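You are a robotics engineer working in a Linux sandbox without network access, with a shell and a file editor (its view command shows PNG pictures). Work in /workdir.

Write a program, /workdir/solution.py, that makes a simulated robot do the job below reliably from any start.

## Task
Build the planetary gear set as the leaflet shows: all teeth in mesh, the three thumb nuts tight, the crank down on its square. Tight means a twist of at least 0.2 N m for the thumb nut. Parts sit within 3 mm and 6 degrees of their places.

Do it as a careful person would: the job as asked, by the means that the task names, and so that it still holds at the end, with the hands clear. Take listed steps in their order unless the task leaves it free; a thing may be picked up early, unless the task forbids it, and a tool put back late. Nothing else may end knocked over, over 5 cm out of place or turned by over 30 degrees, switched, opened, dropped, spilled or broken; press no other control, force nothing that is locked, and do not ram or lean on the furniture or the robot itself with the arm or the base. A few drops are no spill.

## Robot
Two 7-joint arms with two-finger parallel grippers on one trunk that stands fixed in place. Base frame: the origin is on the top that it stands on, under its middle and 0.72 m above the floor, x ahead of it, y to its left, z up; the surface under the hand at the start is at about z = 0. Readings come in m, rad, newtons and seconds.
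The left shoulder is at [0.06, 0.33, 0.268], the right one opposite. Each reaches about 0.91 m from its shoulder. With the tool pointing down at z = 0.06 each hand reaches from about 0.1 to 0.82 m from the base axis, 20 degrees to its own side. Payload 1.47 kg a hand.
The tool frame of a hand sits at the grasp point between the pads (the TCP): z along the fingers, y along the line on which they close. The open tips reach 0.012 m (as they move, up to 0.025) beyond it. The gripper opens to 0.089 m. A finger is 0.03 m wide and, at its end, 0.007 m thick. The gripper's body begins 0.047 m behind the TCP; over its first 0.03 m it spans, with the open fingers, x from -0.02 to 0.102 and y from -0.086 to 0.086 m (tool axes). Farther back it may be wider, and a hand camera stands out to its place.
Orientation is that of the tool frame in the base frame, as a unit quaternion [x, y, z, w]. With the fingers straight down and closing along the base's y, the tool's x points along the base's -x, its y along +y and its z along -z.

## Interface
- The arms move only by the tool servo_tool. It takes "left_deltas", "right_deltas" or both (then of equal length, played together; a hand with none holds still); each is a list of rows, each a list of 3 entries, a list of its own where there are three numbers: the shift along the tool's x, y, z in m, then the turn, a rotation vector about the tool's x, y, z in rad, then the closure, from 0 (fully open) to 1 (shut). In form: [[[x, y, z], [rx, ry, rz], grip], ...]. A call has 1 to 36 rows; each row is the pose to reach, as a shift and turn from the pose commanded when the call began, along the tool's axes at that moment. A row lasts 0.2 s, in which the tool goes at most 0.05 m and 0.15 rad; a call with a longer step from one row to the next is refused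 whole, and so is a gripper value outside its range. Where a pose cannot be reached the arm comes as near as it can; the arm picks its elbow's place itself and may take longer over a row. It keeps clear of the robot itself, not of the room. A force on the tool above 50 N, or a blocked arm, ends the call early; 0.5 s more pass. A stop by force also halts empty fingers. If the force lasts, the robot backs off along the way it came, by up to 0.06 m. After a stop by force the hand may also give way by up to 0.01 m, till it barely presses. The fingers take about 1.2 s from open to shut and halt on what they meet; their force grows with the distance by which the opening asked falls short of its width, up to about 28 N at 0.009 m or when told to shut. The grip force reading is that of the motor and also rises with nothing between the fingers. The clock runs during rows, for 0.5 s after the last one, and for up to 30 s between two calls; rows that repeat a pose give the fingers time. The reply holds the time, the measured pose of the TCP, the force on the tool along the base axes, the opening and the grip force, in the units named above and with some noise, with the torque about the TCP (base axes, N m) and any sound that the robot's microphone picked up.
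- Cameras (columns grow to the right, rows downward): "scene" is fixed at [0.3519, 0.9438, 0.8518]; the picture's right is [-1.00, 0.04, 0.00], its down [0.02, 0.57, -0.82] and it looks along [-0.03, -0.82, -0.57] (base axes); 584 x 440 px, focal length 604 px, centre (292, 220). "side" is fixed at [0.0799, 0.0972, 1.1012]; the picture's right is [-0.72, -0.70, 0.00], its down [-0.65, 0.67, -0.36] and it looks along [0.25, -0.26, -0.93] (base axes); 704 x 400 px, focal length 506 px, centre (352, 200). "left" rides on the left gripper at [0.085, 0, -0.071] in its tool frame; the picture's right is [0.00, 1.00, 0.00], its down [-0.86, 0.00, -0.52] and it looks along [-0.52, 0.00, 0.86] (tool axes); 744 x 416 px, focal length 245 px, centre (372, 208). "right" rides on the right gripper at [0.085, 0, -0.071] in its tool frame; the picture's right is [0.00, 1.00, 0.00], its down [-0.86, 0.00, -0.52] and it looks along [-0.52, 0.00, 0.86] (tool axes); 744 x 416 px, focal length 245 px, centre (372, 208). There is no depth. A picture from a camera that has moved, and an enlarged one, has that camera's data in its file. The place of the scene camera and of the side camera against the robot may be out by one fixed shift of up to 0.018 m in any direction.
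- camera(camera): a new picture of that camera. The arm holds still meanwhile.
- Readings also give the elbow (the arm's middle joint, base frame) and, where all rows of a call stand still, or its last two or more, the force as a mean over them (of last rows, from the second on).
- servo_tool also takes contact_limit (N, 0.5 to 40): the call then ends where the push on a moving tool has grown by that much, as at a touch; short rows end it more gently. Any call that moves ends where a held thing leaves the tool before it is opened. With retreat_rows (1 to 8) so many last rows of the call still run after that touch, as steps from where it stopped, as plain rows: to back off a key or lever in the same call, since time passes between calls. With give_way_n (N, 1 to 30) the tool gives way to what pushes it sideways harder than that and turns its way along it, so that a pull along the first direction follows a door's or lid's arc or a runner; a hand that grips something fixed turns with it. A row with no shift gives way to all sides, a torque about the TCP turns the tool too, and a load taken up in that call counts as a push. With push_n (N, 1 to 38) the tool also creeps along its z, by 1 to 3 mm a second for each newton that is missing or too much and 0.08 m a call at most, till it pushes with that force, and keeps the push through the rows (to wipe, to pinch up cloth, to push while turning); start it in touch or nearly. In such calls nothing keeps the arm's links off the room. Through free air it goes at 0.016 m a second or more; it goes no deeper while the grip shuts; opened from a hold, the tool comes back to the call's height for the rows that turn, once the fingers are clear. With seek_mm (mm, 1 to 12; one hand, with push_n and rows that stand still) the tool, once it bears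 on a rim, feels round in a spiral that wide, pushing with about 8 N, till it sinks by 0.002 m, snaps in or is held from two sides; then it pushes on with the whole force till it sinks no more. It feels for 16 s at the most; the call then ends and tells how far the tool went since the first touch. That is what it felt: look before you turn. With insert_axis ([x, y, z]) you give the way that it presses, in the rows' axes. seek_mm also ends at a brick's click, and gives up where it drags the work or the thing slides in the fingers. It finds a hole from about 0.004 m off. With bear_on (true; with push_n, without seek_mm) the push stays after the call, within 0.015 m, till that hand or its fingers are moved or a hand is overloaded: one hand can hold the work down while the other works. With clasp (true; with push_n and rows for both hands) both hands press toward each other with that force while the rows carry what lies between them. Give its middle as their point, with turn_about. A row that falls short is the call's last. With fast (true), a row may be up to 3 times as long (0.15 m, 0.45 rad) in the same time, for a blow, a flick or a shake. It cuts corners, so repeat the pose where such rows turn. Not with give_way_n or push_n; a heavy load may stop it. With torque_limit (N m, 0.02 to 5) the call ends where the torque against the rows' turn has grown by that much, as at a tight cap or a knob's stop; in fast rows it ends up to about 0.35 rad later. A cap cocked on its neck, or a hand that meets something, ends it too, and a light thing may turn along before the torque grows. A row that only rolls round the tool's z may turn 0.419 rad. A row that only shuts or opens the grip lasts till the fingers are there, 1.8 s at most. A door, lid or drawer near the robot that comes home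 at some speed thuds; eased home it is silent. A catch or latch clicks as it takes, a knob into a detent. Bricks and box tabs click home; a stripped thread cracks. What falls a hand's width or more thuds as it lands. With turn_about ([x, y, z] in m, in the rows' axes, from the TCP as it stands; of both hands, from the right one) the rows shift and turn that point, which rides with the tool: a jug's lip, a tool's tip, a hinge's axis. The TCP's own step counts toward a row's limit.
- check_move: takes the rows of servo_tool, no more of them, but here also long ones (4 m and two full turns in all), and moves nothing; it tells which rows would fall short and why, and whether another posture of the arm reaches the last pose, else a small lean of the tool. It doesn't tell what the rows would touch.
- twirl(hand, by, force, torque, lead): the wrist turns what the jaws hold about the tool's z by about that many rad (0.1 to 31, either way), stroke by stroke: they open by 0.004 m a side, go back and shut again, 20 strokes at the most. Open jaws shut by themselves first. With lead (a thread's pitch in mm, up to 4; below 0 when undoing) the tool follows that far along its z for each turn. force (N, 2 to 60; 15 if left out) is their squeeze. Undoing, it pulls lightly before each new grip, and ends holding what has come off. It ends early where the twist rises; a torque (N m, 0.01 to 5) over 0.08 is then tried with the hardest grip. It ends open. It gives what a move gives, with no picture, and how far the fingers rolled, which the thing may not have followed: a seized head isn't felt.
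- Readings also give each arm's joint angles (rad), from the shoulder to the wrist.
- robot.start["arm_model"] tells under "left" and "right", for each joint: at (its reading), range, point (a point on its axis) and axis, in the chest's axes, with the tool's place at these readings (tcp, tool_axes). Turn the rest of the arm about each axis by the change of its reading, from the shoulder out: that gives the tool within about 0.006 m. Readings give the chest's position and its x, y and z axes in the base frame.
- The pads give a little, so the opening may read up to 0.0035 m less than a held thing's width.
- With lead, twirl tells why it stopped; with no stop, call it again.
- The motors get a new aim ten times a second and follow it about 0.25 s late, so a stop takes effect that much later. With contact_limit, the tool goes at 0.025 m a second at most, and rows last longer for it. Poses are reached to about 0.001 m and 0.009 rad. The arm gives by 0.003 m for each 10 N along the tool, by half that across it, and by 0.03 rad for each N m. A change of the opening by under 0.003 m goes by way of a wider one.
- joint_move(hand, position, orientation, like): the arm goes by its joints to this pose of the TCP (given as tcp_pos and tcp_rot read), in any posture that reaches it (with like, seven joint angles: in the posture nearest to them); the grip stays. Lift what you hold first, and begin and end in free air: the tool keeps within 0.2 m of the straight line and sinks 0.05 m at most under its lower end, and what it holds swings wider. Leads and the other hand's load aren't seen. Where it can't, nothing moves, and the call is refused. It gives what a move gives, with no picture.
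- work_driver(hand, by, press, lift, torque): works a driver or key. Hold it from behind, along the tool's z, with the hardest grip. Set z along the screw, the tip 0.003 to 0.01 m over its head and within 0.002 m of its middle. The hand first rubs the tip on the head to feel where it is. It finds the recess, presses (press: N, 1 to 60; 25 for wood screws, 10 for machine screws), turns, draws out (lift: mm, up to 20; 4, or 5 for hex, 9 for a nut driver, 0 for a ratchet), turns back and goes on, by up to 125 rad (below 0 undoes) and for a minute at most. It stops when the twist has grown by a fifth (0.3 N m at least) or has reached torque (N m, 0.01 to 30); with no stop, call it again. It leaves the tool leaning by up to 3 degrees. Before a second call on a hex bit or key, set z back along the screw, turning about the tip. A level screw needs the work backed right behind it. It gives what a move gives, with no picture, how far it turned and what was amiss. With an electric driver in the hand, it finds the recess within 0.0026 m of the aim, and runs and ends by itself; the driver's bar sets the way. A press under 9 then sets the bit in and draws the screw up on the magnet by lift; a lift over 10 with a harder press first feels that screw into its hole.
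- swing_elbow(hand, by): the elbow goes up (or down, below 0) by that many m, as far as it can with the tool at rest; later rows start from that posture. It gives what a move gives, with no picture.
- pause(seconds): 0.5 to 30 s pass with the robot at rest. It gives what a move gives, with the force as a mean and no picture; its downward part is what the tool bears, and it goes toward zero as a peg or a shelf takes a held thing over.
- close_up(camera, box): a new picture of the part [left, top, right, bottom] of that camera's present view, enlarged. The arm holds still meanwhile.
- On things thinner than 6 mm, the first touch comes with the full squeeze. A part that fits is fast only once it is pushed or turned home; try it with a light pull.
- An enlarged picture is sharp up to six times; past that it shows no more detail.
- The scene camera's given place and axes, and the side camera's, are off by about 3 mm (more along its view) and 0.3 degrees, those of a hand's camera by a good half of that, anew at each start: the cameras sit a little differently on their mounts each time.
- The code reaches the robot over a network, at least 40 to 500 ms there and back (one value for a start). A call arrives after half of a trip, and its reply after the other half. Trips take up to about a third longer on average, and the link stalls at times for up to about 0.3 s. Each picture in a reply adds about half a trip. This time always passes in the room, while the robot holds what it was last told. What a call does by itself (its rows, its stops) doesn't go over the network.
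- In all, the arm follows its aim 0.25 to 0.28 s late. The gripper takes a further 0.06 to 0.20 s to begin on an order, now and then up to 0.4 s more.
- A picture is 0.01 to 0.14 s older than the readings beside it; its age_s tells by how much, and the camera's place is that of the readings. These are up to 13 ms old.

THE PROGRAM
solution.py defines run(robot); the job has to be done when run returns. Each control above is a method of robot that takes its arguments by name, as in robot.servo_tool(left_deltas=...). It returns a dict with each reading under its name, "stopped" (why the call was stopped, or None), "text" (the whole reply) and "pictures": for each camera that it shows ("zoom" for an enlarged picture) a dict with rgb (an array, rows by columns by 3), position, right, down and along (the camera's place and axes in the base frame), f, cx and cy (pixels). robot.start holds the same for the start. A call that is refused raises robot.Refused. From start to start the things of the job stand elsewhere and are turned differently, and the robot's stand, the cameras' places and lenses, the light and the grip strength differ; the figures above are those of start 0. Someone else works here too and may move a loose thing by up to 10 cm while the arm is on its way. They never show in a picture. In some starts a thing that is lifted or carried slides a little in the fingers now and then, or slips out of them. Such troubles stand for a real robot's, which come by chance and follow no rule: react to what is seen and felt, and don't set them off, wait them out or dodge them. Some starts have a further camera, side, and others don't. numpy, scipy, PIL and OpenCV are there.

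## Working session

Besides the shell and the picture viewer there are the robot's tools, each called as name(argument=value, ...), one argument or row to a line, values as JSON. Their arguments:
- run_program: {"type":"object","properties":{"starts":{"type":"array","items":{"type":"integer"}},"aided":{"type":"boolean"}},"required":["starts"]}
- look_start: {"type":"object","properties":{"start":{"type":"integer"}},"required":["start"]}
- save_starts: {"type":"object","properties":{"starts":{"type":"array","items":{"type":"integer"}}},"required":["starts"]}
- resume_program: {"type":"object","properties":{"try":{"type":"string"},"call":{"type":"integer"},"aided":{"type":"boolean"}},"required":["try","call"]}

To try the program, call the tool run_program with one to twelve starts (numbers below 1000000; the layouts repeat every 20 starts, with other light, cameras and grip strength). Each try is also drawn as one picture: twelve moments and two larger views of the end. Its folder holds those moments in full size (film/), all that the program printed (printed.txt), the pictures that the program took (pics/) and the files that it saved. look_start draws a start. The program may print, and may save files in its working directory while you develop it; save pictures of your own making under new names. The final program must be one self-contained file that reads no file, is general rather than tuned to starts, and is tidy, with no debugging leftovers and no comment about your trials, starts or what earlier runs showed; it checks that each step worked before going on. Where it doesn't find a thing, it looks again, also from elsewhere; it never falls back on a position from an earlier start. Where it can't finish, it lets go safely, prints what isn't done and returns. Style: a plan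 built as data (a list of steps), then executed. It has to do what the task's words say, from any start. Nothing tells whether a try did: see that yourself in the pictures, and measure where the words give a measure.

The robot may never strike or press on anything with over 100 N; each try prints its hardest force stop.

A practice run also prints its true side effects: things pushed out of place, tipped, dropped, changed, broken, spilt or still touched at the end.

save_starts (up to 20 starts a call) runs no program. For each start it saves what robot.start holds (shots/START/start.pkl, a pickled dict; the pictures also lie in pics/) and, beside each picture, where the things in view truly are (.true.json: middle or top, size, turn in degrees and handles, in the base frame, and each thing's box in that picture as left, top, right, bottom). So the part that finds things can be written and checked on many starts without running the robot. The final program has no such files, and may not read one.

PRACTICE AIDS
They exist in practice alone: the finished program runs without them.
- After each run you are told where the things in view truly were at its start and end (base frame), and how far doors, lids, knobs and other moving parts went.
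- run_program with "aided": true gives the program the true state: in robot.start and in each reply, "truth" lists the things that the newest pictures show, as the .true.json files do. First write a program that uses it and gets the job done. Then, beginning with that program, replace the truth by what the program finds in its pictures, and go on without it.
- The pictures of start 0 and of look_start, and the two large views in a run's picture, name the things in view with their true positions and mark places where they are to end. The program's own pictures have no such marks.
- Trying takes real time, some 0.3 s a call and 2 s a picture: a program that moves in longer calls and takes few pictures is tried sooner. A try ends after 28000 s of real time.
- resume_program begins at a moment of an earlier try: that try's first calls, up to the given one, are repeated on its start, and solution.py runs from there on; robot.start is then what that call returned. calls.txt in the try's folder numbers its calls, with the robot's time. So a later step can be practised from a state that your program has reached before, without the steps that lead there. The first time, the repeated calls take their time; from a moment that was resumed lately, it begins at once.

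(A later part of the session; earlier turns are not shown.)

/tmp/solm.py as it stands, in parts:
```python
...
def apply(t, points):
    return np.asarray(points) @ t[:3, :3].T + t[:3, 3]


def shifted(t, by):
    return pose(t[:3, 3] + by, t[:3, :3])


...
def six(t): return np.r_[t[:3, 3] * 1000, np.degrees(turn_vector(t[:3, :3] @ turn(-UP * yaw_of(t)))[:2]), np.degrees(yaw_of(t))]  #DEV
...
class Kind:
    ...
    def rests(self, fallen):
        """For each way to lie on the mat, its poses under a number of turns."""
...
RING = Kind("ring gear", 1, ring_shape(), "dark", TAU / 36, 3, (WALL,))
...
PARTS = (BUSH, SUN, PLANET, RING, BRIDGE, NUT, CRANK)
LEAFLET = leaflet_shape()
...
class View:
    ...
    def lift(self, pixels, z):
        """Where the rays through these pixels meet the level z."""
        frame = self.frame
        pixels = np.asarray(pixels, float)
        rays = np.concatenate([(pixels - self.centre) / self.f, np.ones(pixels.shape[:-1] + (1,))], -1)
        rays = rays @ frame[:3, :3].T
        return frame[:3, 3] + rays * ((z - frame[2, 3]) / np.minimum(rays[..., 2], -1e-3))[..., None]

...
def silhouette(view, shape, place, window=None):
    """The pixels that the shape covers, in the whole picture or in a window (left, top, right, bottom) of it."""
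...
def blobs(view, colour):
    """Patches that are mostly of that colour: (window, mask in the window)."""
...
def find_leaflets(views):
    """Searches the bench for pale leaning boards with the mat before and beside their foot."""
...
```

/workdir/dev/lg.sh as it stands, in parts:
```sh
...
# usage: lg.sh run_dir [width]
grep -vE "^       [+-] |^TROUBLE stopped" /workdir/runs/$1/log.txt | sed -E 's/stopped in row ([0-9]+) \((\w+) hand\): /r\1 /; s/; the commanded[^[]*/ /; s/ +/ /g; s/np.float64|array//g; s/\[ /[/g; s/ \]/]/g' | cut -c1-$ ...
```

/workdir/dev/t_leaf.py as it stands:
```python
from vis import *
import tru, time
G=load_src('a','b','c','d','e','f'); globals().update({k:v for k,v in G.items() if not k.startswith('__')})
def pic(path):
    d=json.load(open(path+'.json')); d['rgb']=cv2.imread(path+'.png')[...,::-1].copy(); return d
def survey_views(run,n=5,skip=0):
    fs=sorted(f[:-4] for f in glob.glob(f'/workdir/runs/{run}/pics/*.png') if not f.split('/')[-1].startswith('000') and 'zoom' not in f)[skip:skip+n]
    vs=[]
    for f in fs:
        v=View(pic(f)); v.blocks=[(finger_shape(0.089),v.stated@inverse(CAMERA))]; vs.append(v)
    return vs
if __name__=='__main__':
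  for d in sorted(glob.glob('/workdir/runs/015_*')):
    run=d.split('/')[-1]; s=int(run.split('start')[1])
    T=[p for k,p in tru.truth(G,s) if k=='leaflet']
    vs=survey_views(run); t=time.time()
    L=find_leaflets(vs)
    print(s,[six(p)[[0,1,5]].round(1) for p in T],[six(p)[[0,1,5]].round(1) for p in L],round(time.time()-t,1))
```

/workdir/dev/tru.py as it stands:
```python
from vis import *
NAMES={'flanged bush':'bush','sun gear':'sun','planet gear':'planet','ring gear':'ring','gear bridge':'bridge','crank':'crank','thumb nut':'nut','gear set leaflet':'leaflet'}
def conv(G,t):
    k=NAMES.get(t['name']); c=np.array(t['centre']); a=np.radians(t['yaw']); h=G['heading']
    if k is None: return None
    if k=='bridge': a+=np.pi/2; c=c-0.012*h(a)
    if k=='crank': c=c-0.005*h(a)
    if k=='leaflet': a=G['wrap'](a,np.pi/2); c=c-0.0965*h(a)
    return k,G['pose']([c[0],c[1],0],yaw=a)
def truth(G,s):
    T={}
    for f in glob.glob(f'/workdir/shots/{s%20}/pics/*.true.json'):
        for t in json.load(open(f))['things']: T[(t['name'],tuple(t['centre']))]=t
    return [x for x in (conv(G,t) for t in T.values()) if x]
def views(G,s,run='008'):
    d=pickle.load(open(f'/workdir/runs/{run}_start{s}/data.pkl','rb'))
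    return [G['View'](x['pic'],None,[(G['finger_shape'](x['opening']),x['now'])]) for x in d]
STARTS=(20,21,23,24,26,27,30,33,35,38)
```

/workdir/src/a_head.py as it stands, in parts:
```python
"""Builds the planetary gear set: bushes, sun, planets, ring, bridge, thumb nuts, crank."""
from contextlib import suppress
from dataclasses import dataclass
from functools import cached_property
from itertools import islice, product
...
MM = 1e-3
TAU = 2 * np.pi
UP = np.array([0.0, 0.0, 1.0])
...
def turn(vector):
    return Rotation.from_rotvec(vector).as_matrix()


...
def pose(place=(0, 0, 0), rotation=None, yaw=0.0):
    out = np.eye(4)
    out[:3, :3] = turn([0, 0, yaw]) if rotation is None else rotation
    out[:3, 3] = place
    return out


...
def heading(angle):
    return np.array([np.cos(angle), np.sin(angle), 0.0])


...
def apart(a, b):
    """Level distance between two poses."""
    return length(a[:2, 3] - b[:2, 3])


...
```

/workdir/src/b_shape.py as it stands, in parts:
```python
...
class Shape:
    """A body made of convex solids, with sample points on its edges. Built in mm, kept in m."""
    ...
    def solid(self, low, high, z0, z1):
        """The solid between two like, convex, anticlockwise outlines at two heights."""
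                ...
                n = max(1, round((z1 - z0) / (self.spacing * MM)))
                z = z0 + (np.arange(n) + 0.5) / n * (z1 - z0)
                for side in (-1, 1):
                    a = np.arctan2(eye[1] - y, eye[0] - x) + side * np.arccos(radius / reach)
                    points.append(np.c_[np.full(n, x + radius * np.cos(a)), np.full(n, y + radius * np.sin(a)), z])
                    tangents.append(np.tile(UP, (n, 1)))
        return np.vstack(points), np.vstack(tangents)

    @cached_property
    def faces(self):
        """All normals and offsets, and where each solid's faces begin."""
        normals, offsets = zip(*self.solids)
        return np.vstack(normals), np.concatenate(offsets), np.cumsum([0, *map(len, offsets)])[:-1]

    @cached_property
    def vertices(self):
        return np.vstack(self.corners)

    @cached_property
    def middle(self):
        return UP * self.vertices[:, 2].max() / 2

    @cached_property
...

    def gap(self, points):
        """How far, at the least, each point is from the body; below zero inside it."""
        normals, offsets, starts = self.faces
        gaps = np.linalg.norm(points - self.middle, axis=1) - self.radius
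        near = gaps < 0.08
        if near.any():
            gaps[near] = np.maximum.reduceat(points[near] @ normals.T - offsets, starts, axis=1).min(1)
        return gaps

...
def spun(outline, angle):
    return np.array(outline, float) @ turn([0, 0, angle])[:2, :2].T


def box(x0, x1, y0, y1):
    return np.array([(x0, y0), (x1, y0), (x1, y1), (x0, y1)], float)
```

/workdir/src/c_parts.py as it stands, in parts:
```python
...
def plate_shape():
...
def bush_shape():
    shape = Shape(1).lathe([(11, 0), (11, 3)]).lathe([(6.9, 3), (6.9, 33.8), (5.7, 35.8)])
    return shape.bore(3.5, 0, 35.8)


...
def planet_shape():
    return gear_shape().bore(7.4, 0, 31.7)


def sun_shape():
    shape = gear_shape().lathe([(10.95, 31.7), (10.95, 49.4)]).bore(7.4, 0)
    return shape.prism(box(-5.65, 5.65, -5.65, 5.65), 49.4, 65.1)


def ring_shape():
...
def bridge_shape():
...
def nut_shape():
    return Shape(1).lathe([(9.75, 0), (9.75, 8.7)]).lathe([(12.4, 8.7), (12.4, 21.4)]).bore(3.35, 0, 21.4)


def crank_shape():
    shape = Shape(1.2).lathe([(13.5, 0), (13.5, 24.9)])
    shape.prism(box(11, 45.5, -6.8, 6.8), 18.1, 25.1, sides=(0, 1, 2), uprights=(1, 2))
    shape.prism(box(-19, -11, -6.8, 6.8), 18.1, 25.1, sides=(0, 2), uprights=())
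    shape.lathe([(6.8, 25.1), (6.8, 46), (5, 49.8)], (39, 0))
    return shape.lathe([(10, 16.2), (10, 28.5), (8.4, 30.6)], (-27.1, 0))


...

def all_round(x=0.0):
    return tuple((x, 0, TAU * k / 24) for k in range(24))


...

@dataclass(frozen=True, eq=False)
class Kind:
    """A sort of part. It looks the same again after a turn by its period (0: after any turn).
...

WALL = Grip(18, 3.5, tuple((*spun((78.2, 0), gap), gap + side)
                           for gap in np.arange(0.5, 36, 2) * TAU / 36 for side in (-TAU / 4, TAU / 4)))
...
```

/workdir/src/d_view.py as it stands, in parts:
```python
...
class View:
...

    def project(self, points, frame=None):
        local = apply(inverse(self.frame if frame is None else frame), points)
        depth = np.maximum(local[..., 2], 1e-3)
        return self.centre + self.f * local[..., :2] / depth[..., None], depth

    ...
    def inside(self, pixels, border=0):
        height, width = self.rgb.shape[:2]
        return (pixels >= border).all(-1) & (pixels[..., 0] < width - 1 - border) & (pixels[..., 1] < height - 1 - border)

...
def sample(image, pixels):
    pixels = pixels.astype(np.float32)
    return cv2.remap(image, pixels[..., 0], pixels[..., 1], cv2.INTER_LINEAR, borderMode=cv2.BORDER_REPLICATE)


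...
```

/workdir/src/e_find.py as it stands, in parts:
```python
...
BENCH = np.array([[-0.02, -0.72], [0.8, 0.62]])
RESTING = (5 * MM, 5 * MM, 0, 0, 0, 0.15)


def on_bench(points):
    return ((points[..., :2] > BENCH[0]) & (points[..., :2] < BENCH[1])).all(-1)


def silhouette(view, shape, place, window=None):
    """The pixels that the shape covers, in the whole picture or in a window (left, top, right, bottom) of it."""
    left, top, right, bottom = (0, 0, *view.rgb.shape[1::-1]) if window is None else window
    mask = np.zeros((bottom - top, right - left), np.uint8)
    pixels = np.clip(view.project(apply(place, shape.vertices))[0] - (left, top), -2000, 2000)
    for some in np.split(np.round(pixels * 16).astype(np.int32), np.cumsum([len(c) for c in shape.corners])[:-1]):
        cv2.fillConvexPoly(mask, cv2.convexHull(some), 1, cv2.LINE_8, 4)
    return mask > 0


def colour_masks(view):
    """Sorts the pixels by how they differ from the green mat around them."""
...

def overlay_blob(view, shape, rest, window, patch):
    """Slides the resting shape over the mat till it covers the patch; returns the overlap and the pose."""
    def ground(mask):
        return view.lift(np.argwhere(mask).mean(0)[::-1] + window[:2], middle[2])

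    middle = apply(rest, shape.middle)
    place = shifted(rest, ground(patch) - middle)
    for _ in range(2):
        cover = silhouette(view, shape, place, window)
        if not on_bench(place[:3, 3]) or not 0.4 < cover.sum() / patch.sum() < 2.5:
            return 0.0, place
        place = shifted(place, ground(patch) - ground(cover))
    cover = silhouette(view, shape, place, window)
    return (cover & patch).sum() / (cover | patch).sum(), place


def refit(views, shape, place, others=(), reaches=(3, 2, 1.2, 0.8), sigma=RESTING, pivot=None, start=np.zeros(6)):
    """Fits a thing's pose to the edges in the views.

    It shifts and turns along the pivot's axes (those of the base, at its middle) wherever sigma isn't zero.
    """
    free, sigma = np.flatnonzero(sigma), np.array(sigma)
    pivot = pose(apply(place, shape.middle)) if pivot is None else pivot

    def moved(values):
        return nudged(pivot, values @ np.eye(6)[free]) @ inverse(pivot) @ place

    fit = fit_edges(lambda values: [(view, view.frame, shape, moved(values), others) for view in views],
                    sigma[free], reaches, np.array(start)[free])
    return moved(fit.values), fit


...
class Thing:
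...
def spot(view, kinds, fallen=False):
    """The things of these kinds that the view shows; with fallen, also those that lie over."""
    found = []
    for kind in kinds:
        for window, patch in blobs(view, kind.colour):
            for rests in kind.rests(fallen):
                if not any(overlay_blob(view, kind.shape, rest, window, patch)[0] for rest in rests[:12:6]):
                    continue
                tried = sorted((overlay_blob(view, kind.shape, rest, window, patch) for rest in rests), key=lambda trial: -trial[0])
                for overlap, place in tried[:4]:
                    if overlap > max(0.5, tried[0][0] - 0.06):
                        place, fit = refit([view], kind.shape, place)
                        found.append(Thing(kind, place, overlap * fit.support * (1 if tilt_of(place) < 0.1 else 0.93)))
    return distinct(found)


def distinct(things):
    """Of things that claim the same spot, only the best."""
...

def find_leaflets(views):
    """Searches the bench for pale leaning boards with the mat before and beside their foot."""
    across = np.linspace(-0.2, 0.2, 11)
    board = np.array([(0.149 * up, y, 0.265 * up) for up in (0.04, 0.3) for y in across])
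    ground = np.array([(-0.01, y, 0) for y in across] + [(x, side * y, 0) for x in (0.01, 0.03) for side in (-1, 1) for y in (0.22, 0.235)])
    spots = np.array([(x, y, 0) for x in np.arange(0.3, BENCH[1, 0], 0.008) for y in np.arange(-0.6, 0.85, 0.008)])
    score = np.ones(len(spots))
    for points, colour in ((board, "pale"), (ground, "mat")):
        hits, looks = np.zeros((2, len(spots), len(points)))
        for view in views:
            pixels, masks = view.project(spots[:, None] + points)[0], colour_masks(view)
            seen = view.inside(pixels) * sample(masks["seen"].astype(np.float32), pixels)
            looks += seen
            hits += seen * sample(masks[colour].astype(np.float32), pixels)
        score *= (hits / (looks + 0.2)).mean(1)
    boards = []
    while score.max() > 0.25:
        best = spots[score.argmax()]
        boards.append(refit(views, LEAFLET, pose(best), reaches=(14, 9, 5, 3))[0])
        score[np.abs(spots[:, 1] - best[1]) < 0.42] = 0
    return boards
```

View /tmp/m.png

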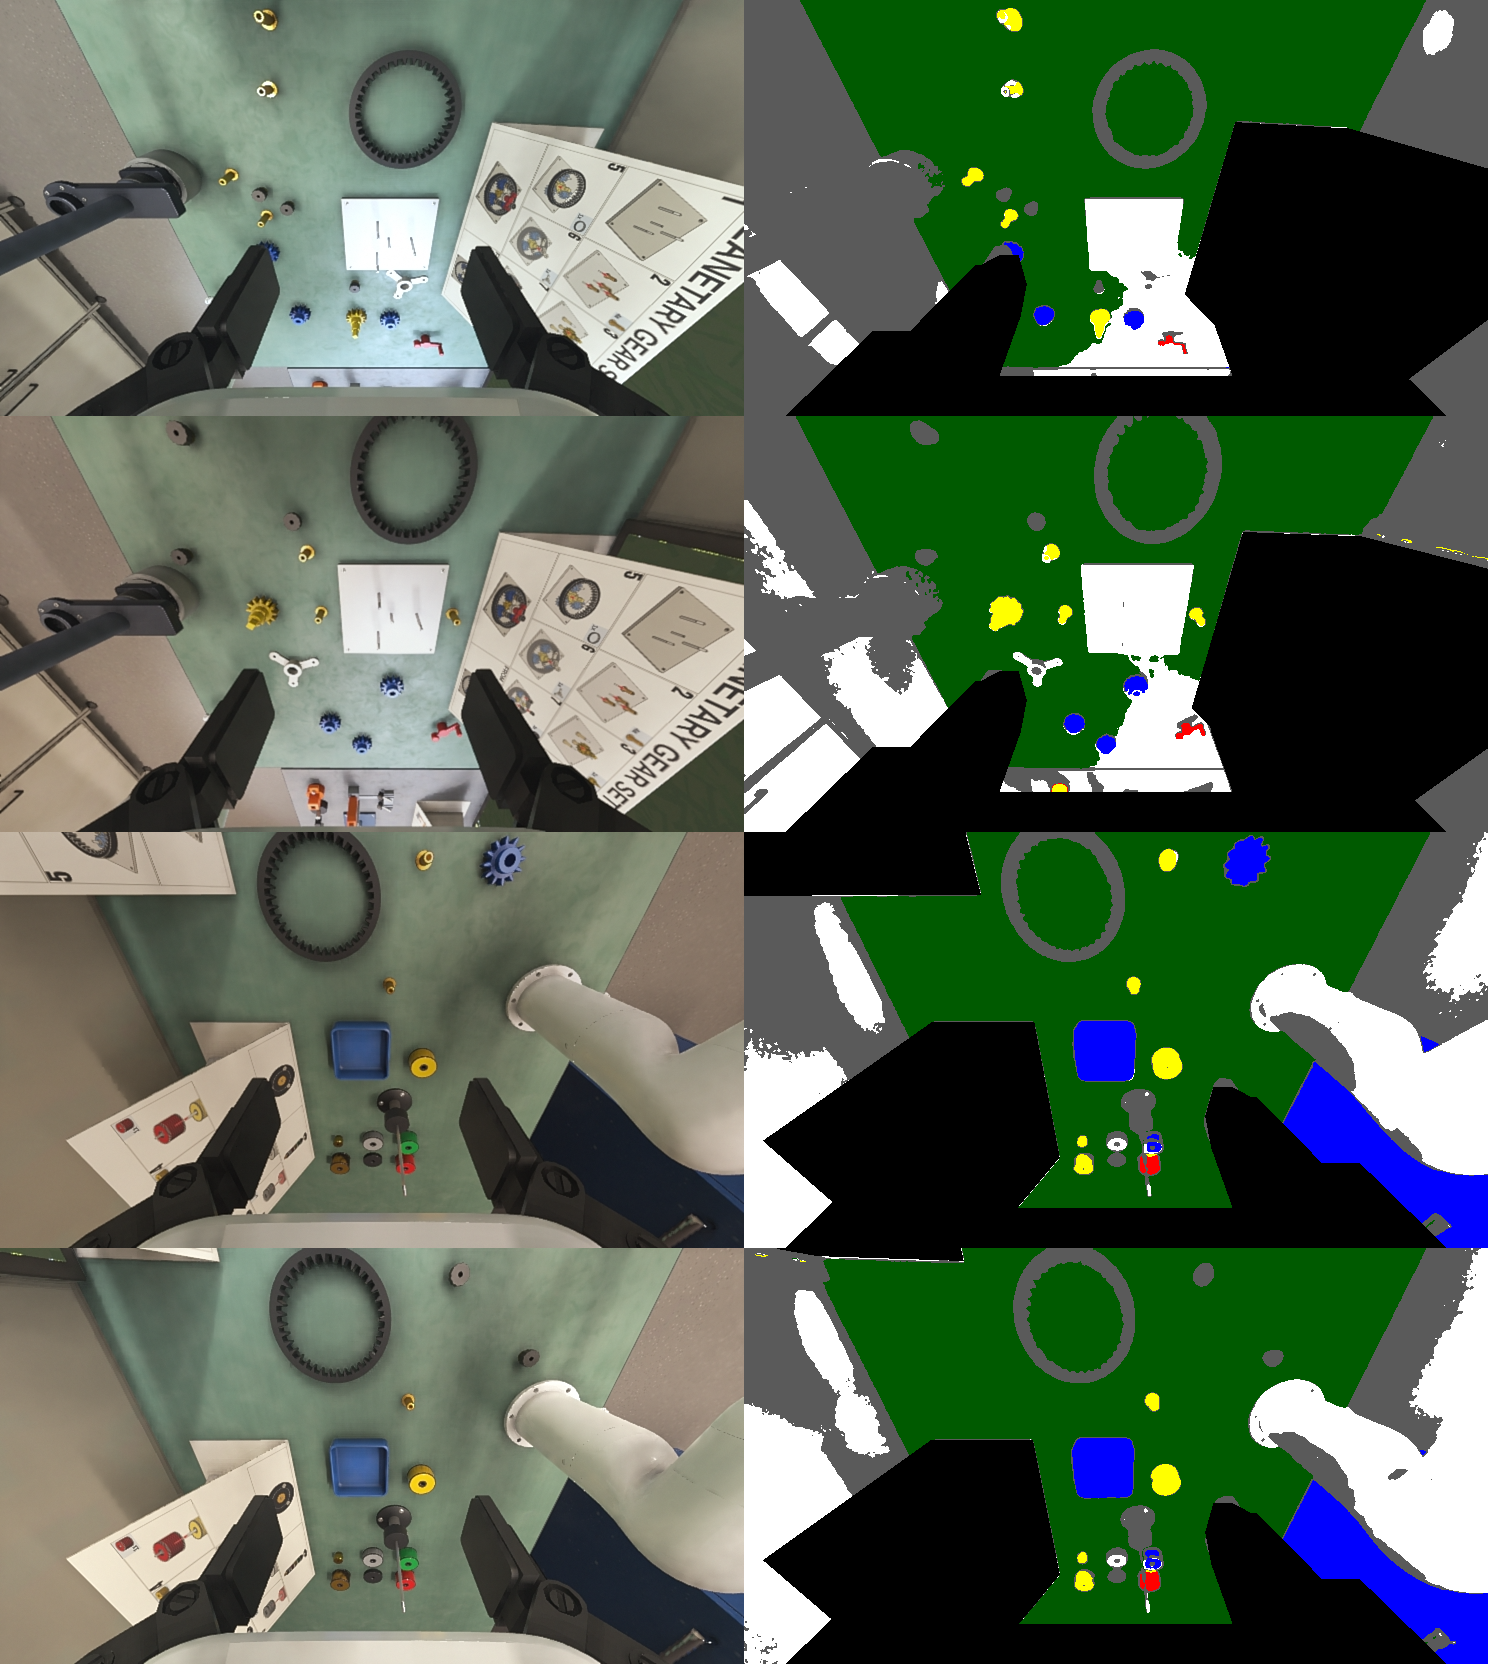

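```bash
cd /workdir; cat > dev/t_m.py <<'EOF'
from t_leaf import *
for run,k in (('015_start113',2),('015_start103',3),('015_start113',3),('015_start116',3),('015_start108',2)):
    vs=survey_views(run,5); L=find_leaflets(vs); v=vs[k]
    v.blocks+= [(LEAFLET,p) for p in L]; v.masks=None
    for w,p in blobs(v,'dark'):
        if 2000<p.sum()<9000:
            rest=next(RING.rests(False))[0]
            def ground(mask): return v.lift(np.argwhere(mask).mean(0)[::-1] + w[:2], middle[2])
            middle = apply(rest, RING.shape.middle); place = shifted(rest, ground(p) - middle); out=[]
            for _ in range(6):
                cover = silhouette(v, RING.shape, place, w)
                if not cover.any(): break
                out.append((six(place)[:2].round(),round((cover & p).sum() / (cover | p).sum(),2)))
                place = shifted(place, ground(p) - ground(cover))
            print(run,k,w,p.sum(),*out)
EOF
./py dev/t_m.py | sed 's/np.float64//g; s/np.int32//g; s/array//g'
```

```text
015_start113 2 ((304), 0, (524), (174)) 4570 (([428., 177.]), (0.67)) (([420., 174.]), (0.54)) (([421., 171.]), (0.49)) (([421., 167.]), (0.4)) (([421., 165.]), (0.33)) (([421., 163.]), (0.29))
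015_start113 2 ((640), (302), 744, 416) 3717 (([1546., -755.]), (0.38)) (([1554., -758.]), (0.37)) (([1556., -756.]), (0.36)) (([1557., -757.]), (0.36)) (([1557., -756.]), (0.36)) (([1557., -756.]), (0.36))
015_start113 2 ((304), 0, (524), (174)) 4570 (([428., 177.]), (0.67)) (([420., 174.]), (0.54)) (([421., 171.]), (0.49)) (([421., 167.]), (0.4)) (([421., 165.]), (0.33)) (([421., 163.]), (0.29))
015_start113 2 ((640), (302), 744, 416) 3717 (([1546., -755.]), (0.38)) (([1554., -758.]), (0.37)) (([1556., -756.]), (0.36)) (([1557., -757.]), (0.36)) (([1557., -756.]), (0.36)) (([1557., -756.]), (0.36))
015_start113 2 ((179), (272), (559), 416) 2008 (([ 196., -629.]), (0.14)) (([ 196., -633.]), (0.15)) (([ 196., -633.]), (0.15)) (([ 196., -634.]), (0.15)) (([ 196., -633.]), (0.15)) (([ 196., -634.]), (0.15))
015_start103 3 ((210), 0, (428), (177)) 4971 (([451., 166.]), (0.54)) (([441., 163.]), (0.39)) (([441., 160.]), (0.34)) (([441., 157.]), (0.28)) (([441., 155.]), (0.24)) (([441., 154.]), (0.23))
015_start103 3 ((337), (217), (460), (405)) 2183 (([300., 681.]), (0.17)) (([300., 686.]), (0.17)) (([301., 686.]), (0.17)) (([300., 686.]), (0.17)) (([300., 686.]), (0.17)) (([300., 687.]), (0.17))
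015_start103 3 ((210), 0, (428), (177)) 4971 (([451., 166.]), (0.54)) (([441., 163.]), (0.39)) (([441., 160.]), (0.34)) (([441., 157.]), (0.28)) (([441., 155.]), (0.24)) (([441., 154.]), (0.23))
015_start103 3 ((449), (101), 744, (404)) 4934 (([-93., 478.]), (0.11)) (([-90., 487.]), (0.11)) (([-90., 486.]), (0.11)) (([-90., 486.]), (0.11)) (([-90., 487.]), (0.11)) (([-90., 486.]), (0.11))
015_start113 3 ((220), 0, (440), (184)) 5135 (([429., 164.]), (0.31)) (([420., 162.]), (0.26)) (([421., 160.]), (0.24)) (([421., 159.]), (0.21)) (([421., 157.]), (0.2)) (([421., 155.]), (0.18))
015_start113 3 ((336), (217), (460), (405)) 2151 (([299., 680.]), (0.17)) (([300., 685.]), (0.17)) (([299., 684.]), (0.17)) (([299., 685.]), (0.17)) (([299., 685.]), (0.17)) (([299., 685.]), (0.17))
015_start113 3 ((220), 0, (440), (184)) 5135 (([429., 164.]), (0.31)) (([420., 162.]), (0.26)) (([421., 160.]), (0.24)) (([421., 159.]), (0.21)) (([421., 157.]), (0.2)) (([421., 155.]), (0.18))
015_start113 3 ((441), (98), 744, 416) 4395 (([-116.,  505.]), (0.11)) (([-112.,  513.]), (0.11)) (([-112.,  513.]), (0.11)) (([-112.,  513.]), (0.11)) (([-113.,  513.]), (0.11)) (([-113.,  513.]), (0.11))
015_start113 3 (0, (254), (130), 416) 5697 (([1471., 1018.]), (0.29)) (([1474., 1021.]), (0.28)) (([1474., 1022.]), (0.29)) (([1473., 1022.]), (0.29)) (([1474., 1022.]), (0.29)) (([1474., 1022.]), (0.29))
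015_start116 3 ((205), 0, (428), (190)) 5265 (([452., 171.]), (0.29)) (([442., 175.]), (0.34)) (([444., 179.]), (0.46)) (([444., 182.]), (0.56)) (([444., 185.]), (0.61)) (([444., 186.]), (0.64))
015_start116 3 ((337), (218), (461), (408)) 2172 (([297., 685.]), (0.16)) (([298., 690.]), (0.16)) (([298., 690.]), (0.16)) (([298., 690.]), (0.16)) (([297., 691.]), (0.16)) (([298., 690.]), (0.16))
015_start116 3 ((205), 0, (428), (190)) 5265 (([452., 171.]), (0.29)) (([442., 175.]), (0.34)) (([444., 179.]), (0.46)) (([444., 182.]), (0.56)) (([444., 185.]), (0.61)) (([444., 186.]), (0.64))
015_start108 2 ((325), 0, (558), (115)) 2648 (([462., 215.]), (0.12)) (([450., 239.]), (0.16)) (([451., 253.]), (0.29)) (([452., 260.]), (0.49)) (([454., 264.]), (0.62)) (([454., 266.]), (0.65))
015_start108 2 ((636), (291), 744, 416) 4108 (([1547., -742.]), (0.34)) (([1554., -744.]), (0.34)) (([1556., -744.]), (0.33)) (([1557., -743.]), (0.33)) (([1557., -743.]), (0.33)) (([1557., -743.]), (0.33))
015_start108 2 ((325), 0, (558), (115)) 2648 (([462., 215.]), (0.12)) (([450., 239.]), (0.16)) (([451., 253.]), (0.29)) (([452., 260.]), (0.49)) (([454., 264.]), (0.62)) (([454., 266.]), (0.65))
015_start108 2 ((636), (291), 744, 416) 4108 (([1547., -742.]), (0.34)) (([1554., -744.]), (0.34)) (([1556., -744.]), (0.33)) (([1557., -743.]), (0.33)) (([1557., -743.]), (0.33)) (([1557., -743.]), (0.33))
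015_start108 2 ((175), (259), (569), 416) 5656 (([ 356., -608.]), (0.16)) (([ 356., -612.]), (0.16)) (([ 356., -612.]), (0.16)) (([ 356., -612.]), (0.16)) (([ 356., -612.]), (0.16)) (([ 356., -612.]), (0.16))
```

```bash
cd /workdir; cat > dev/t_ext.py <<'EOF'
from t_leaf import *
import collections
rel=[];oth=collections.defaultdict(list)
for s in range(20):
    T={}
    for f in glob.glob(f'/workdir/shots/{s}/pics/*.true.json'):
        for t in json.load(open(f))['things']: T[(t['name'],tuple(t['centre']))]=t
    P=[t for t in T.values() if 'plate' in t['name'] and 'gear' in t['name'] or t['name']=='base plate']
    if s==0: print(sorted({t['name'] for t in T.values()}))
    br=[t for t in T.values() if t['name']=='ring gear']
    for t in T.values():
        if t['name'] in tru.NAMES and t['name']!='gear set leaflet': rel.append((s,t['name'],*t['centre'][:2]))
        else: oth[t['name']].append((s,np.round(t['centre'],3).tolist(),t.get('size')))
for k,v in oth.items(): print(k,len(v),v[0])
pickle.dump((rel,dict(oth)),open('/tmp/ext.pkl','wb'))
EOF
./py dev/t_ext.py | cut -c1-250; cat dev/geo2.py | head -30
```

```text
['crank', 'flanged bush', 'gear bridge', 'gear set leaflet', 'lower arm', 'planet gear', 'ring gear', 'sun gear', 'thumb nut']
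gear set leaflet 19 (0, [0.665, -0.14, 0.133], [0.42, 0.193, 0.265])
lower arm 4 (0, [0.311, -0.809, 0.067], [0.046, 0.028, 0.127])
scrap tray 8 (1, [0.391, 0.335, 0.018], [0.12, 0.11, 0.035])
from inhand import *
from scipy.spatial import cKDTree
def gear(d):
    s=Shape(1.4).lathe([(d['root'],d['z0']),(d['root'],d['hh'])]).lathe([(d['rh'],d['hh']),(d['rh'],d['zh'])])
    tooth=[(d['root']-0.5,-d['w0']),(d['rm'],-d['wm']),(d['tip'],-d['wt']),(d['tip'],d['wt']),(d['rm'],d['wm']),(d['root']-0.5,d['w0'])]
    for k in range(12): s.prism(spun(tooth,k*TAU/12),d['z0'],d['h'],sides=range(5),uprights=(2,3))
    return s
gd=dict(root=19,w0=1.6,rm=22.7,wm=1.9,tip=27.55,wt=.9,z0=0.5,h=17.5,hh=17.8,rh=13.8,zh=31.8)
B={}
B['bush']=(dict(rf=11.1,z0=0,hf=2.5,r=6.95,zc=33.5,rt=5.7,h=35.8,rb=3.5),lambda d:Shape(1.0).lathe([(d['rf'],d['z0']),(d['rf'],d['hf'])]).lathe([(d['r'],d['hf']),(d['r'],d['zc']),(d['rt'],d['h'])]).circle(d['rb'],d['h']))
B['planet gear']=(dict(gd,rb=7.4),lambda d:gear(d).circle(d['rb'],d['zh']))
B['sun gear']=(dict(gd,rs=10.9,zs=49.7,sq=5.6,top=65.2),lambda d:gear(d).lathe([(d['rs'],d['zh']),(d['rs'],d['zs'])]).prism(box(-d['sq'],d['sq'],-d['sq'],d['sq']),d['zs'],d['top']))
B['thumb nut']=(dict(rc=9.7,z0=0,zc=9.1,r=12.6,h=21.8,rb=3.3),lambda d:Shape(1.0).lathe([(d['rc'],d['z0']),(d['rc'],d['zc'])]).lathe([(d['r'],d['zc']),(d['r'],d['h'])]).circle(d['rb'],d['h']))
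def crank(d):
    s=Shape(1.2).lathe([(d['rh'],0),(d['rh'],d['h'])])
    s.prism(box(11,d['end'],-d['w'],d['w']),d['z0'],d['z1'],sides=(0,1,2),uprights=(1,2)).prism(box(-19,-11,-d['w'],d['w']),d['z0'],d['z1'],sides=(0,2),uprights=())
    s.lathe([(d['rk'],d['z1']),(d['rk'],d['zk']),(d['rkt'],d['top'])],np.array([d['xk'],0]))
    return s.lathe([(d['rw'],d['zw0']),(d['rw'],d['zw1']),(d['rw2'],d['zw2'])],np.array([d['xw'],0]))
B['crank']=(dict(rh=13.4,h=24.8,w=6.8,z0=18.5,z1=24.4,end=45.3,xk=39,rk=6.7,zk=45.6,rkt=4.85,top=49.8,xw=-26.3,rw=9.8,zw0=16,zw1=28.8,rw2=8.4,zw2=30.5),crank)
def dimfit(name,items,d,reaches=(1.5,1,.7,.5,.5,.4,.4)):
    keys=list(d); mk=B[name][1]
    for reach in reaches:
        N=len(keys)+3*len(items); H=np.zeros((N,N)); g=np.zeros(N); rep=[]
        s=mk(d); dsh={n:mk({**d,n:d[n]+1e-4}) for n in keys}
        for i,it in enumerate(items):
            P=it['P']; v=it['view']; eye=apply(inverse(P),v.frame[:3,3]); ap,at=s.edges(eye)
            vp,vt=visible_edges(v,s,P)
            idx=cKDTree(np.c_[ap,at*1e-3]).query(np.c_[vp,vt*1e-3])[1]
            px,nr,gr,w=match_edges(v,apply(P,vp),vt@P[:3,:3].T,reach*MM)
            f=lambda pts,P_:((v.project(apply(P_,pts))[0]-px)*nr).sum(1)*gr/MM
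```

```bash
cd /workdir; python3 - <<'EOF'
import pickle,numpy as np
rel,oth=pickle.load(open('/tmp/ext.pkl','rb'))
print([(s,c[:2]) for s,c,_ in oth['scrap tray']]); print([(s,c[:2]) for s,c,_ in oth['lower arm']])
for s in range(20):
    r=np.array([x[2:] for x in rel if x[0]==s]); print(s,len(r),r.min(0).round(2),r.max(0).round(2),end=' | ')
EOF
cat lay.py | head -30; cat shots/1/pics/000_scene.true.json | head -c 1200
```

```text
[(1, [0.391, 0.335]), (2, [0.341, 0.485]), (3, [0.391, 0.435]), (5, [0.391, 0.335]), (6, [0.391, 0.435]), (8, [0.391, 0.485]), (14, [0.341, 0.485]), (17, [0.391, 0.335])]
[(0, [0.311, -0.809]), (7, [0.311, -0.809]), (12, [0.311, -0.809]), (19, [0.311, -0.759])]
0 14 [ 0.13 -0.52] [0.58 0.16] | 1 14 [ 0.11 -0.52] [0.53 0.23] | 2 14 [ 0.14 -0.41] [0.48 0.37] | 3 14 [ 0.13 -0.45] [0.65 0.3 ] | 4 14 [ 0.14 -0.53] [0.48 0.12] | 5 14 [ 0.13 -0.54] [0.53 0.25] | 6 14 [ 0.14 -0.44] [0.52 0.22] | 7 14 [ 0.13 -0.52] [0.69 0.24] | 8 14 [ 0.14 -0.39] [0.51 0.35] | 9 14 [ 0.17 -0.29] [0.66 0.4 ] | 10 14 [ 0.08 -0.34] [0.48 0.39] | 11 14 [ 0.1  -0.42] [0.59 0.2 ] | 12 14 [ 0.12 -0.54] [0.47 0.15] | 13 14 [ 0.06 -0.45] [0.56 0.3 ] | 14 14 [ 0.08 -0.29] [0.55 0.31] | 15 14 [ 0.11 -0.37] [0.52 0.37] | 16 14 [ 0.15 -0.42] [0.52 0.27] | 17 14 [ 0.11 -0.49] [0.51 0.23] | 18 14 [ 0.08 -0.57] [0.5 0.1] | 19 14 [ 0.16 -0.5 ] [0.5  0.17] | import json,glob,pickle,numpy as np,cv2,collections
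allt={}
for s in range(20):
    T={}
    for f in glob.glob(f'shots/{s}/pics/*.true.json'):
        for t in json.load(open(f))['things']:
            T[(t['name'],tuple(t['centre']))]=t
    allt[s]=list(T.values())
    st=pickle.load(open(f'shots/{s}/start.pkl','rb'))
    c=collections.Counter(t['name'] for t in allt[s])
    print(s,dict(c),st['left_tcp_pos'],st['right_tcp_pos'],st['chest position'])
    print('   ',[(t['name'][:6],t['centre'],t['yaw'],t['size']) for t in allt[s] if t['name'] in('gear set leaflet',)], st['pictures']['left']['f'],st['pictures']['right']['f'],st['pictures']['scene']['position'],st['pictures']['scene']['f'])
col={'flanged bush':(0,150,200),'sun gear':(0,220,255),'planet gear':(255,80,0),'ring gear':(0,0,0),'gear bridge':(160,160,160),'crank':(0,0,255),'thumb nut':(60,60,60)}
W,H=400,260
im=np.full((H*5,W*4,3),255,np.uint8)
S=250
for s in range(20):
    ox,oy=(s%4)*W,(s//4)*H
    P=lambda x,y:(int(ox+W/2-y*S),int(oy+H-30-x*S))
    cv2.rectangle(im,(ox,oy),(ox+W,oy+H),(0,0,0),1)
    cv2.putText(im,str(s),(ox+5,oy+20),0,0.6,(0,0,0),1)
    for y in(0.33,-0.33): cv2.circle(im,P(0.06,y),16,(0,150,0),1)
    cv2.circle(im,P(0,0),10,(0,150,0),1)
    for t in allt[s]:
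        c=col.get(t['name'],(255,0,255))
        if t['name'] in col and t['name']!='crank': cv2.circle(im,P(*t['centre'][:2]),int(t['size'][0]/2*S),c,-1 if t['name']!='ring gear' else 2)
        else:
            a=np.radians(t['yaw']);R=np.array([[np.cos(a),-np.sin(a)],[np.sin(a),np.cos(a)]])
            pts=[P(*(np.array(t['centre'][:2])+R@np.array([sx*t['size'][0]/2,sy*t['size'][1]/2]))) for sx,sy in((1,1),(1,-1),(-1,-1),(-1,1))]
            cv2.polylines(im,[np.array(pts)],True,c,1)
{"time_s": 0.0, "things": [{"name": "flanged bush", "centre": [0.11, 0.002, 0.018], "size": [0.023, 0.023, 0.036], "yaw": 127.0, "tilt": 0, "foot_top_z": [0.0, 0.036], "box": [124, 174, 137, 194]}, {"name": "flanged bush", "centre": [0.211, 0.145, 0.018], "size": [0.023, 0.023, 0.036], "yaw": 56.0, "tilt": 0, "foot_top_z": [0.0, 0.036], "box": [174, 129, 185, 147]}, {"name": "flanged bush", "centre": [0.156, -0.087, 0.018], "size": [0.023, 0.023, 0.036], "yaw": 165.0, "tilt": 0, "foot_top_z": [0.0, 0.036], "box": [150, 200, 162, 221]}, {"name": "flanged bush", "centre": [0.228, 0.231, 0.018], "size": [0.023, 0.023, 0.036], "yaw": 18.0, "tilt": 0, "foot_top_z": [0.0, 0.036], "box": [179, 107, 190, 125]}, {"name": "sun gear", "centre": [0.329, -0.409, 0.033], "size": [0.055, 0.055, 0.066], "yaw": 116.0, "tilt": 0, "foot_top_z": [0.0, 0.066], "box": [261, 307, 299, 355]}, {"name": "planet gear", "centre": [0.42, -0.419, 0.016], "size": [0.055, 0.055, 0.032], "yaw": 66.0, "tilt": 0, "foot_top_z": [0.0, 0.032], "box": [323, 314, 360, 350]}, {"name": "planet gear", "centre": [0.136, -0.182, 0.016], "size": [0.055, 0.055, 0.032], "yaw": 18.0, "tilt": 0, "foot_top_z": [0.0, 0.032], "box": 
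```

```bash
cd /workdir; python3 - <<'EOF'
import re
def sub(f,a,b,n=1):
    s=open(f).read(); assert s.count(a)>=1,(f,a); 
    if n==1: assert s.count(a)==1,(f,a,s.count(a))
    open(f,'w').write(s.replace(a,b))
sub('src/a_head.py','from dataclasses import dataclass\n','from dataclasses import dataclass, replace\n')
# ---- shapes
sub('src/b_shape.py','''    def gap(self, points):''','''    @cached_property
    def filling(self):
        """Some points spread through the body."""
        points = np.random.default_rng(0).uniform(self.vertices.min(0), self.vertices.max(0), (1500, 3))
        return points[self.gap(points) < 0][:64]

    def gap(self, points):''')
s=open('src/c_parts.py').read()
a=s.index('def all_round'); b=s.index('@dataclass(frozen=True, eq=False)\nclass Kind')
s=s[:a]+'''def upright(z, x=0.0, y=0.0, yaws=np.arange(24) * TAU / 24):
    """Frames for a pinch from above, with the finger tips at that height."""
    return [pose(np.array([x, y, z]) * MM, yaw=yaw) for yaw in yaws]


def end_to_end(height):
    """Frames for a pinch along the axis of a part that lies on its side."""
    return [pose(np.array([7, 0, height / 2]) * MM, turn([0, -TAU / 4, 0])) @ pose(yaw=side) for side in (-TAU / 4, TAU / 4)]


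@dataclass(frozen=True, eq=False)
class Grip:
    """Where a part is pinched: its width there, the frames that the finger tips can take, and the jaws' slack."""
    width: float
    frames: list
    slack: float = 18

    @property
    def shut(self):
        return self.width * MM

    @property
    def wide(self):
        return (self.width + self.slack) * MM


'''+s[b:]
a=s.index('WALL = Grip'); b=s.index('PARTS = ')
s=s[:a]+'''WALL = Grip(18, [frame for gap in np.arange(0.5, 36, 2) * TAU / 36
                 for frame in upright(3.5, *spun((78.2, 0), gap), yaws=(gap - TAU / 4, gap + TAU / 4))])
TEETH = Grip(54.5, upright(3))
PLATE = Kind("plate", 1, plate_shape(), "pale", TAU, 24)
BUSH = Kind("bush", 4, bush_shape(), "yellow", 0, 1,
            (Grip(13.9, upright(10)), Grip(13.9, upright(22)), Grip(36, end_to_end(36))), ((98, 0),))
SUN = Kind("sun gear", 1, sun_shape(), "yellow", TAU / 4, 9,
           (Grip(21.8, upright(34)), TEETH), ((113, 15), (113, 45), (113, 75)))
PLANET = Kind("planet gear", 3, planet_shape(), "blue", TAU / 12, 3,
              (Grip(27.6, upright(19.7)), TEETH), ((90, 15), (134, 15), (180, 0)))
RING = Kind("ring gear", 1, ring_shape(), "dark", TAU / 36, 3, (WALL,))
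BRIDGE = Kind("bridge", 1, bridge_shape(), "pale", TAU / 3, 12, (Grip(38, upright(7)),))
NUT = Kind("thumb nut", 3, nut_shape(), "dark", 0, 1, (Grip(25, upright(10)),), ((73, 0), (90, 0), (180, 0)))
CRANK = Kind("crank", 1, crank_shape(), "red", TAU, 36,
             (Grip(26.8, upright(8, yaws=(0, TAU / 2))), Grip(13.6, upright(28, x=39))),
             ((28, 0), (40, 51), (40, -51), (90, 81), (90, -81), (163, 180)))
'''+s[b:]
s=s.rstrip('\n')+'''
FENCE = Shape(50)
for near, far in ((-900, -580), (580, 900)):
    FENCE.solid(box(-100, 900, near, far), box(-100, 900, near, far), 0, 160)


'''
open('src/c_parts.py','w').write(s)
EOF
tail -12 src/c_parts.py
```

```text
             (Grip(26.8, upright(8, yaws=(0, TAU / 2))), Grip(13.6, upright(28, x=39))),
             ((28, 0), (40, 51), (40, -51), (90, 81), (90, -81), (163, 180)))
PARTS = (BUSH, SUN, PLANET, RING, BRIDGE, NUT, CRANK)
LEAFLET = leaflet_shape()
ARM_FOOT = Shape(50).lathe([(62, 0), (62, 14)]).lathe([(52, 14), (52, 340)])
SHOULDER = Shape(50).lathe([(95, 180), (95, 360)])
POST = Shape(50).lathe([(52, 0), (52, 100)]).lathe([(25, 100), (25, 300)], (-15, 0))
FENCE = Shape(50)
for near, far in ((-900, -580), (580, 900)):
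    FENCE.solid(box(-100, 900, near, far), box(-100, 900, near, far), 0, 160)
```

```bash
cd /workdir; cat > dev/ed.py <<'EOF'
def sub(f,a,b):
    f='/workdir/src/'+f; s=open(f).read(); assert s.count(a)==1,(f,a,s.count(a))
    open(f,'w').write(s.replace(a,b))
def between(f,a,b,new):
    f='/workdir/src/'+f; s=open(f).read(); assert s.count(a)==1,(f,a,s.count(a))
    i=s.index(a); j=s.index(b,i) if b else len(s)
    open(f,'w').write(s[:i]+new+s[j:])
EOF
./py - <<'EOF'
from ed import *
sub('a_head.py','from contextlib import suppress\n','from contextlib import suppress\nfrom copy import copy\n')
sub('d_view.py','''    def project(self, points, frame=None):''','''    def behind(self, blocks):
        """The same picture without what these (shape, pose) pairs cover."""
        view = copy(self)
        view.blocks, view.masks = [*self.blocks, *blocks], None
        return view

    def project(self, points, frame=None):''')
sub('e_find.py','''RESTING = (5 * MM, 5 * MM, 0, 0, 0, 0.15)
''','''RESTING = (5 * MM, 5 * MM, 0, 0, 0, 0.15)
ADRIFT = (5 * MM, 5 * MM, 5 * MM, 0.2, 0.2, 0.2)
''')
between('e_find.py','def overlay_blob','def refit','''def overlay_blob(view, shape, rest, window, patch):
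    """Slides the resting shape over the mat till it covers the patch; returns the overlap and the pose."""
    middle, target = apply(rest, shape.middle), cv2.GaussianBlur(patch.astype(np.float32), (0, 0), 1.5)
    pixel = np.argwhere(patch).mean(0)[::-1] + window[:2]
    for last in (False, False, True):
        place = shifted(rest, view.lift(pixel, middle[2]) - middle)
        cover = silhouette(view, shape, place, window)
        if not on_bench(place[:3, 3]) or not 0.4 < cover.sum() / patch.sum() < 2.5:
            return 0.0, place
        if not last:
            match = cv2.filter2D(target, -1, cover.astype(np.float32), borderType=cv2.BORDER_CONSTANT)
            pixel += cv2.minMaxLoc(match)[3] - np.array(patch.shape[::-1]) // 2
    return (cover & patch).sum() / (cover | patch).sum(), place


''')
sub('e_find.py','''                        place, fit = refit([view], kind.shape, place)
''','''                        place, fit = refit([view], kind.shape, place, reaches=(*(10, 6)[:2 * (kind is PLATE)], 3, 2, 1.2, 0.8))
''')
sub('e_find.py','''def find_leaflets(views):''','''def clues(view, colour, known):
    """For each pixel: 1 where the colour shows unexplained, -1 where a thing of that colour can't be, else 0."""
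    masks = colour_masks(view)
    covered, explained = np.zeros((2, *masks["seen"].shape), bool)
    for thing in known:
        outline = cv2.dilate(silhouette(view, thing.kind.shape, thing.place).astype(np.uint8), np.ones((5, 5))) > 0
        explained[outline] = thing.kind.colour == colour
        covered |= outline & (thing.kind is not PLATE)
    return (masks["seen"] * np.where(masks[colour], ~explained, covered - 1.0)).astype(np.float32)


def hunt(views, kind, known, count=4000):
    """Poses, at any height and tilt, in which such a part would fill the unexplained patches of its colour; best first.

    Random guesses are scored in all views at once; the best of each place and attitude is kept and varied again.
    """
    dice, shape, maps = np.random.default_rng(0), kind.shape, [clues(view, kind.colour, known) for view in views]
    body = shape.filling - shape.middle
    halo = (shape.radius + 4 * MM) * np.array([heading(k * TAU / 16) for k in range(16)])

    def score(middles, turns):
        points = middles[:, None] + body @ turns.as_matrix().transpose(0, 2, 1)
        total = -1.0 * (points[..., 2].min(1) < -2 * MM)
        for view, clue in zip(views, maps):
            within, around = (sample(clue, pixels) * view.inside(pixels) for pixels, _ in map(view.project, (points, middles[:, None] + halo)))
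            total += within.mean(1) - np.maximum(around, 0).mean(1)
        return total

    seeds = [view.lift(np.argwhere(clue > 0)[:, ::-1], dice.uniform(0, 0.09, (clue > 0).sum())) for view, clue in zip(views, maps)]
    seeds = np.vstack([some[on_bench(some)] for some in seeds])
    if not len(seeds):
        return []
    turns = Rotation.from_rotvec(dice.normal(size=(count, 3)) * dice.choice([0.2, 1.3], (count, 1)))
    turns = turns * Rotation.from_rotvec(dice.uniform(0, TAU, (count, 1)) * UP)
    middles = dice.choice(seeds, count) - turns.apply(dice.choice(body, count))
    for step in np.geomspace(12 * MM, 1 * MM, 12):
        scores = score(middles, turns)
        order = np.argsort(-scores)
        niches = np.round(np.c_[middles[:, :2] / max(0.025, shape.radius), 1.3 * turns.apply(UP)])[order]
        best = order[np.sort(np.unique(niches, axis=0, return_index=True)[1])][:200]
        found = [(middles[k], turns[k], scores[k]) for k in best]
        parents = np.r_[best, best[(len(best) * dice.random(count) ** 3).astype(int)]]
        change = dice.normal(0, step, (len(parents), 6)) * dice.random((len(parents), 1)) * (np.arange(len(parents)) >= len(best))[:, None]
        middles, turns = middles[parents] + change[:, :3], Rotation.from_rotvec(change[:, 3:] * 1.5 / shape.radius) * turns[parents]
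    return [Thing(kind, pose(middle, rotation.as_matrix()) @ pose(-shape.middle), merit) for middle, rotation, merit in found if merit > 0.5]


def find_leaflets(views):''')
EOF
cat > dev/t_spot.py <<'EOF'
from t_leaf import *
key={'bush':BUSH,'sun':SUN,'planet':PLANET,'ring':RING,'bridge':BRIDGE,'crank':CRANK,'nut':NUT}
import collections
stat=collections.defaultdict(list)
for d in sorted(glob.glob('/workdir/runs/015_*')):
    run=d.split('/')[-1]; s=int(run.split('start')[1]); t0=time.time()
    T=[(key[k],p) for k,p in tru.truth(G,s) if k in key]
    vs=survey_views(run,5); L=find_leaflets(vs)
    for v in vs: v.blocks+= [(LEAFLET,p) for p in L]; v.masks=None
    F=[t for v in vs for t in spot(v,(PLATE,*PARTS))]
    out=[]
    for k,p in T:
        m=sorted([(t.merit,apart(t.place,p)) for t in F if t.kind is k and apart(t.place,p)<0.015],reverse=True)
        stat[k.name].append((sum(x[0]>.38 for x in m),m[0][0] if m else 0,m[0][1]*1000 if m else 99))
        if not m or m[0][0]<0.45: out.append((k.name,six(p)[:2].round().tolist(),[round(x[0],2) for x in m]))
    false=[(t.kind.name,six(t.place)[:2].round().tolist(),round(t.merit,2)) for t in distinct(F) if t.merit>.25 and t.kind is not PLATE and not any(k is t.kind and apart(t.place,p)<.015 for k,p in T)]
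    print(s,round(time.time()-t0),'plate',[round(t.merit,2) for t in F if t.kind is PLATE and t.merit>.3],'weak',out,'false',false)
for k,v in stat.items(): v=np.array(v); print(k,v.mean(0).round(2),v.min(0).round(2),v.max(0).round(2))
EOF
./py dev/t_spot.py | sed 's/np.float64//g' | cut -c1-330; git -C /workdir status 2>/dev/null | head -1
```

```text
101 14 plate [(0.77), (0.78)] weak [('bridge', [449.0, -283.0], [])] false [('thumb nut', [448.0, -242.0], (0.33))]
102 17 plate [(0.82), (0.69)] weak [] false [('sun gear', [136.0, -661.0], (0.35))]
103 18 plate [(0.77), (0.6)] weak [] false [('sun gear', [186.0, -710.0], (0.28))]
104 19 plate [(0.8), (0.77), (0.71)] weak [] false []
106 20 plate [(0.74), (0.59)] weak [] false [('sun gear', [182.0, -711.0], (0.29))]
107 18 plate [(0.77), (0.75), (0.84)] weak [] false []
108 15 plate [(0.82), (0.69)] weak [] false [('sun gear', [188.0, -657.0], (0.31)), ('bush', [222.0, 109.0], (0.25))]
109 20 plate [(0.9), (0.55)] weak [] false [('bush', [304.0, -679.0], (0.31)), ('sun gear', [181.0, -616.0], (0.29)), ('bridge', [367.0, -695.0], (0.29))]
111 17 plate [(0.79), (0.78)] weak [] false [('sun gear', [190.0, -693.0], (0.28))]
113 18 plate [(0.42), (0.58)] weak [] false [('sun gear', [182.0, -714.0], (0.29))]
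116 18 plate [(0.79), (0.8)] weak [] false [('sun gear', [187.0, -713.0], (0.28))]
118 17 plate [(0.83), (0.79), (0.85)] weak [] false []
bush [2.23 0.7  2.62] [1.   0.59 0.5 ] [3.   0.79 5.83]
sun gear [2.58 0.58 2.6 ] [1.   0.49 0.07] [3.   0.71 4.76]
planet gear [2.72 0.6  3.07] [2.   0.47 0.29] [3.   0.74 9.5 ]
ring gear [2.92 0.6  2.17] [2.   0.54 0.52] [3.   0.68 5.69]
bridge [ 2.58  0.68 10.52] [0.   0.   1.23] [ 3.    0.79 99.  ]
crank [2.25 0.64 1.99] [1.   0.57 0.96] [3.   0.7  4.16]
thumb nut [2.47 0.81 2.56] [1.   0.66 0.52] [3.   0.89 5.09]
```

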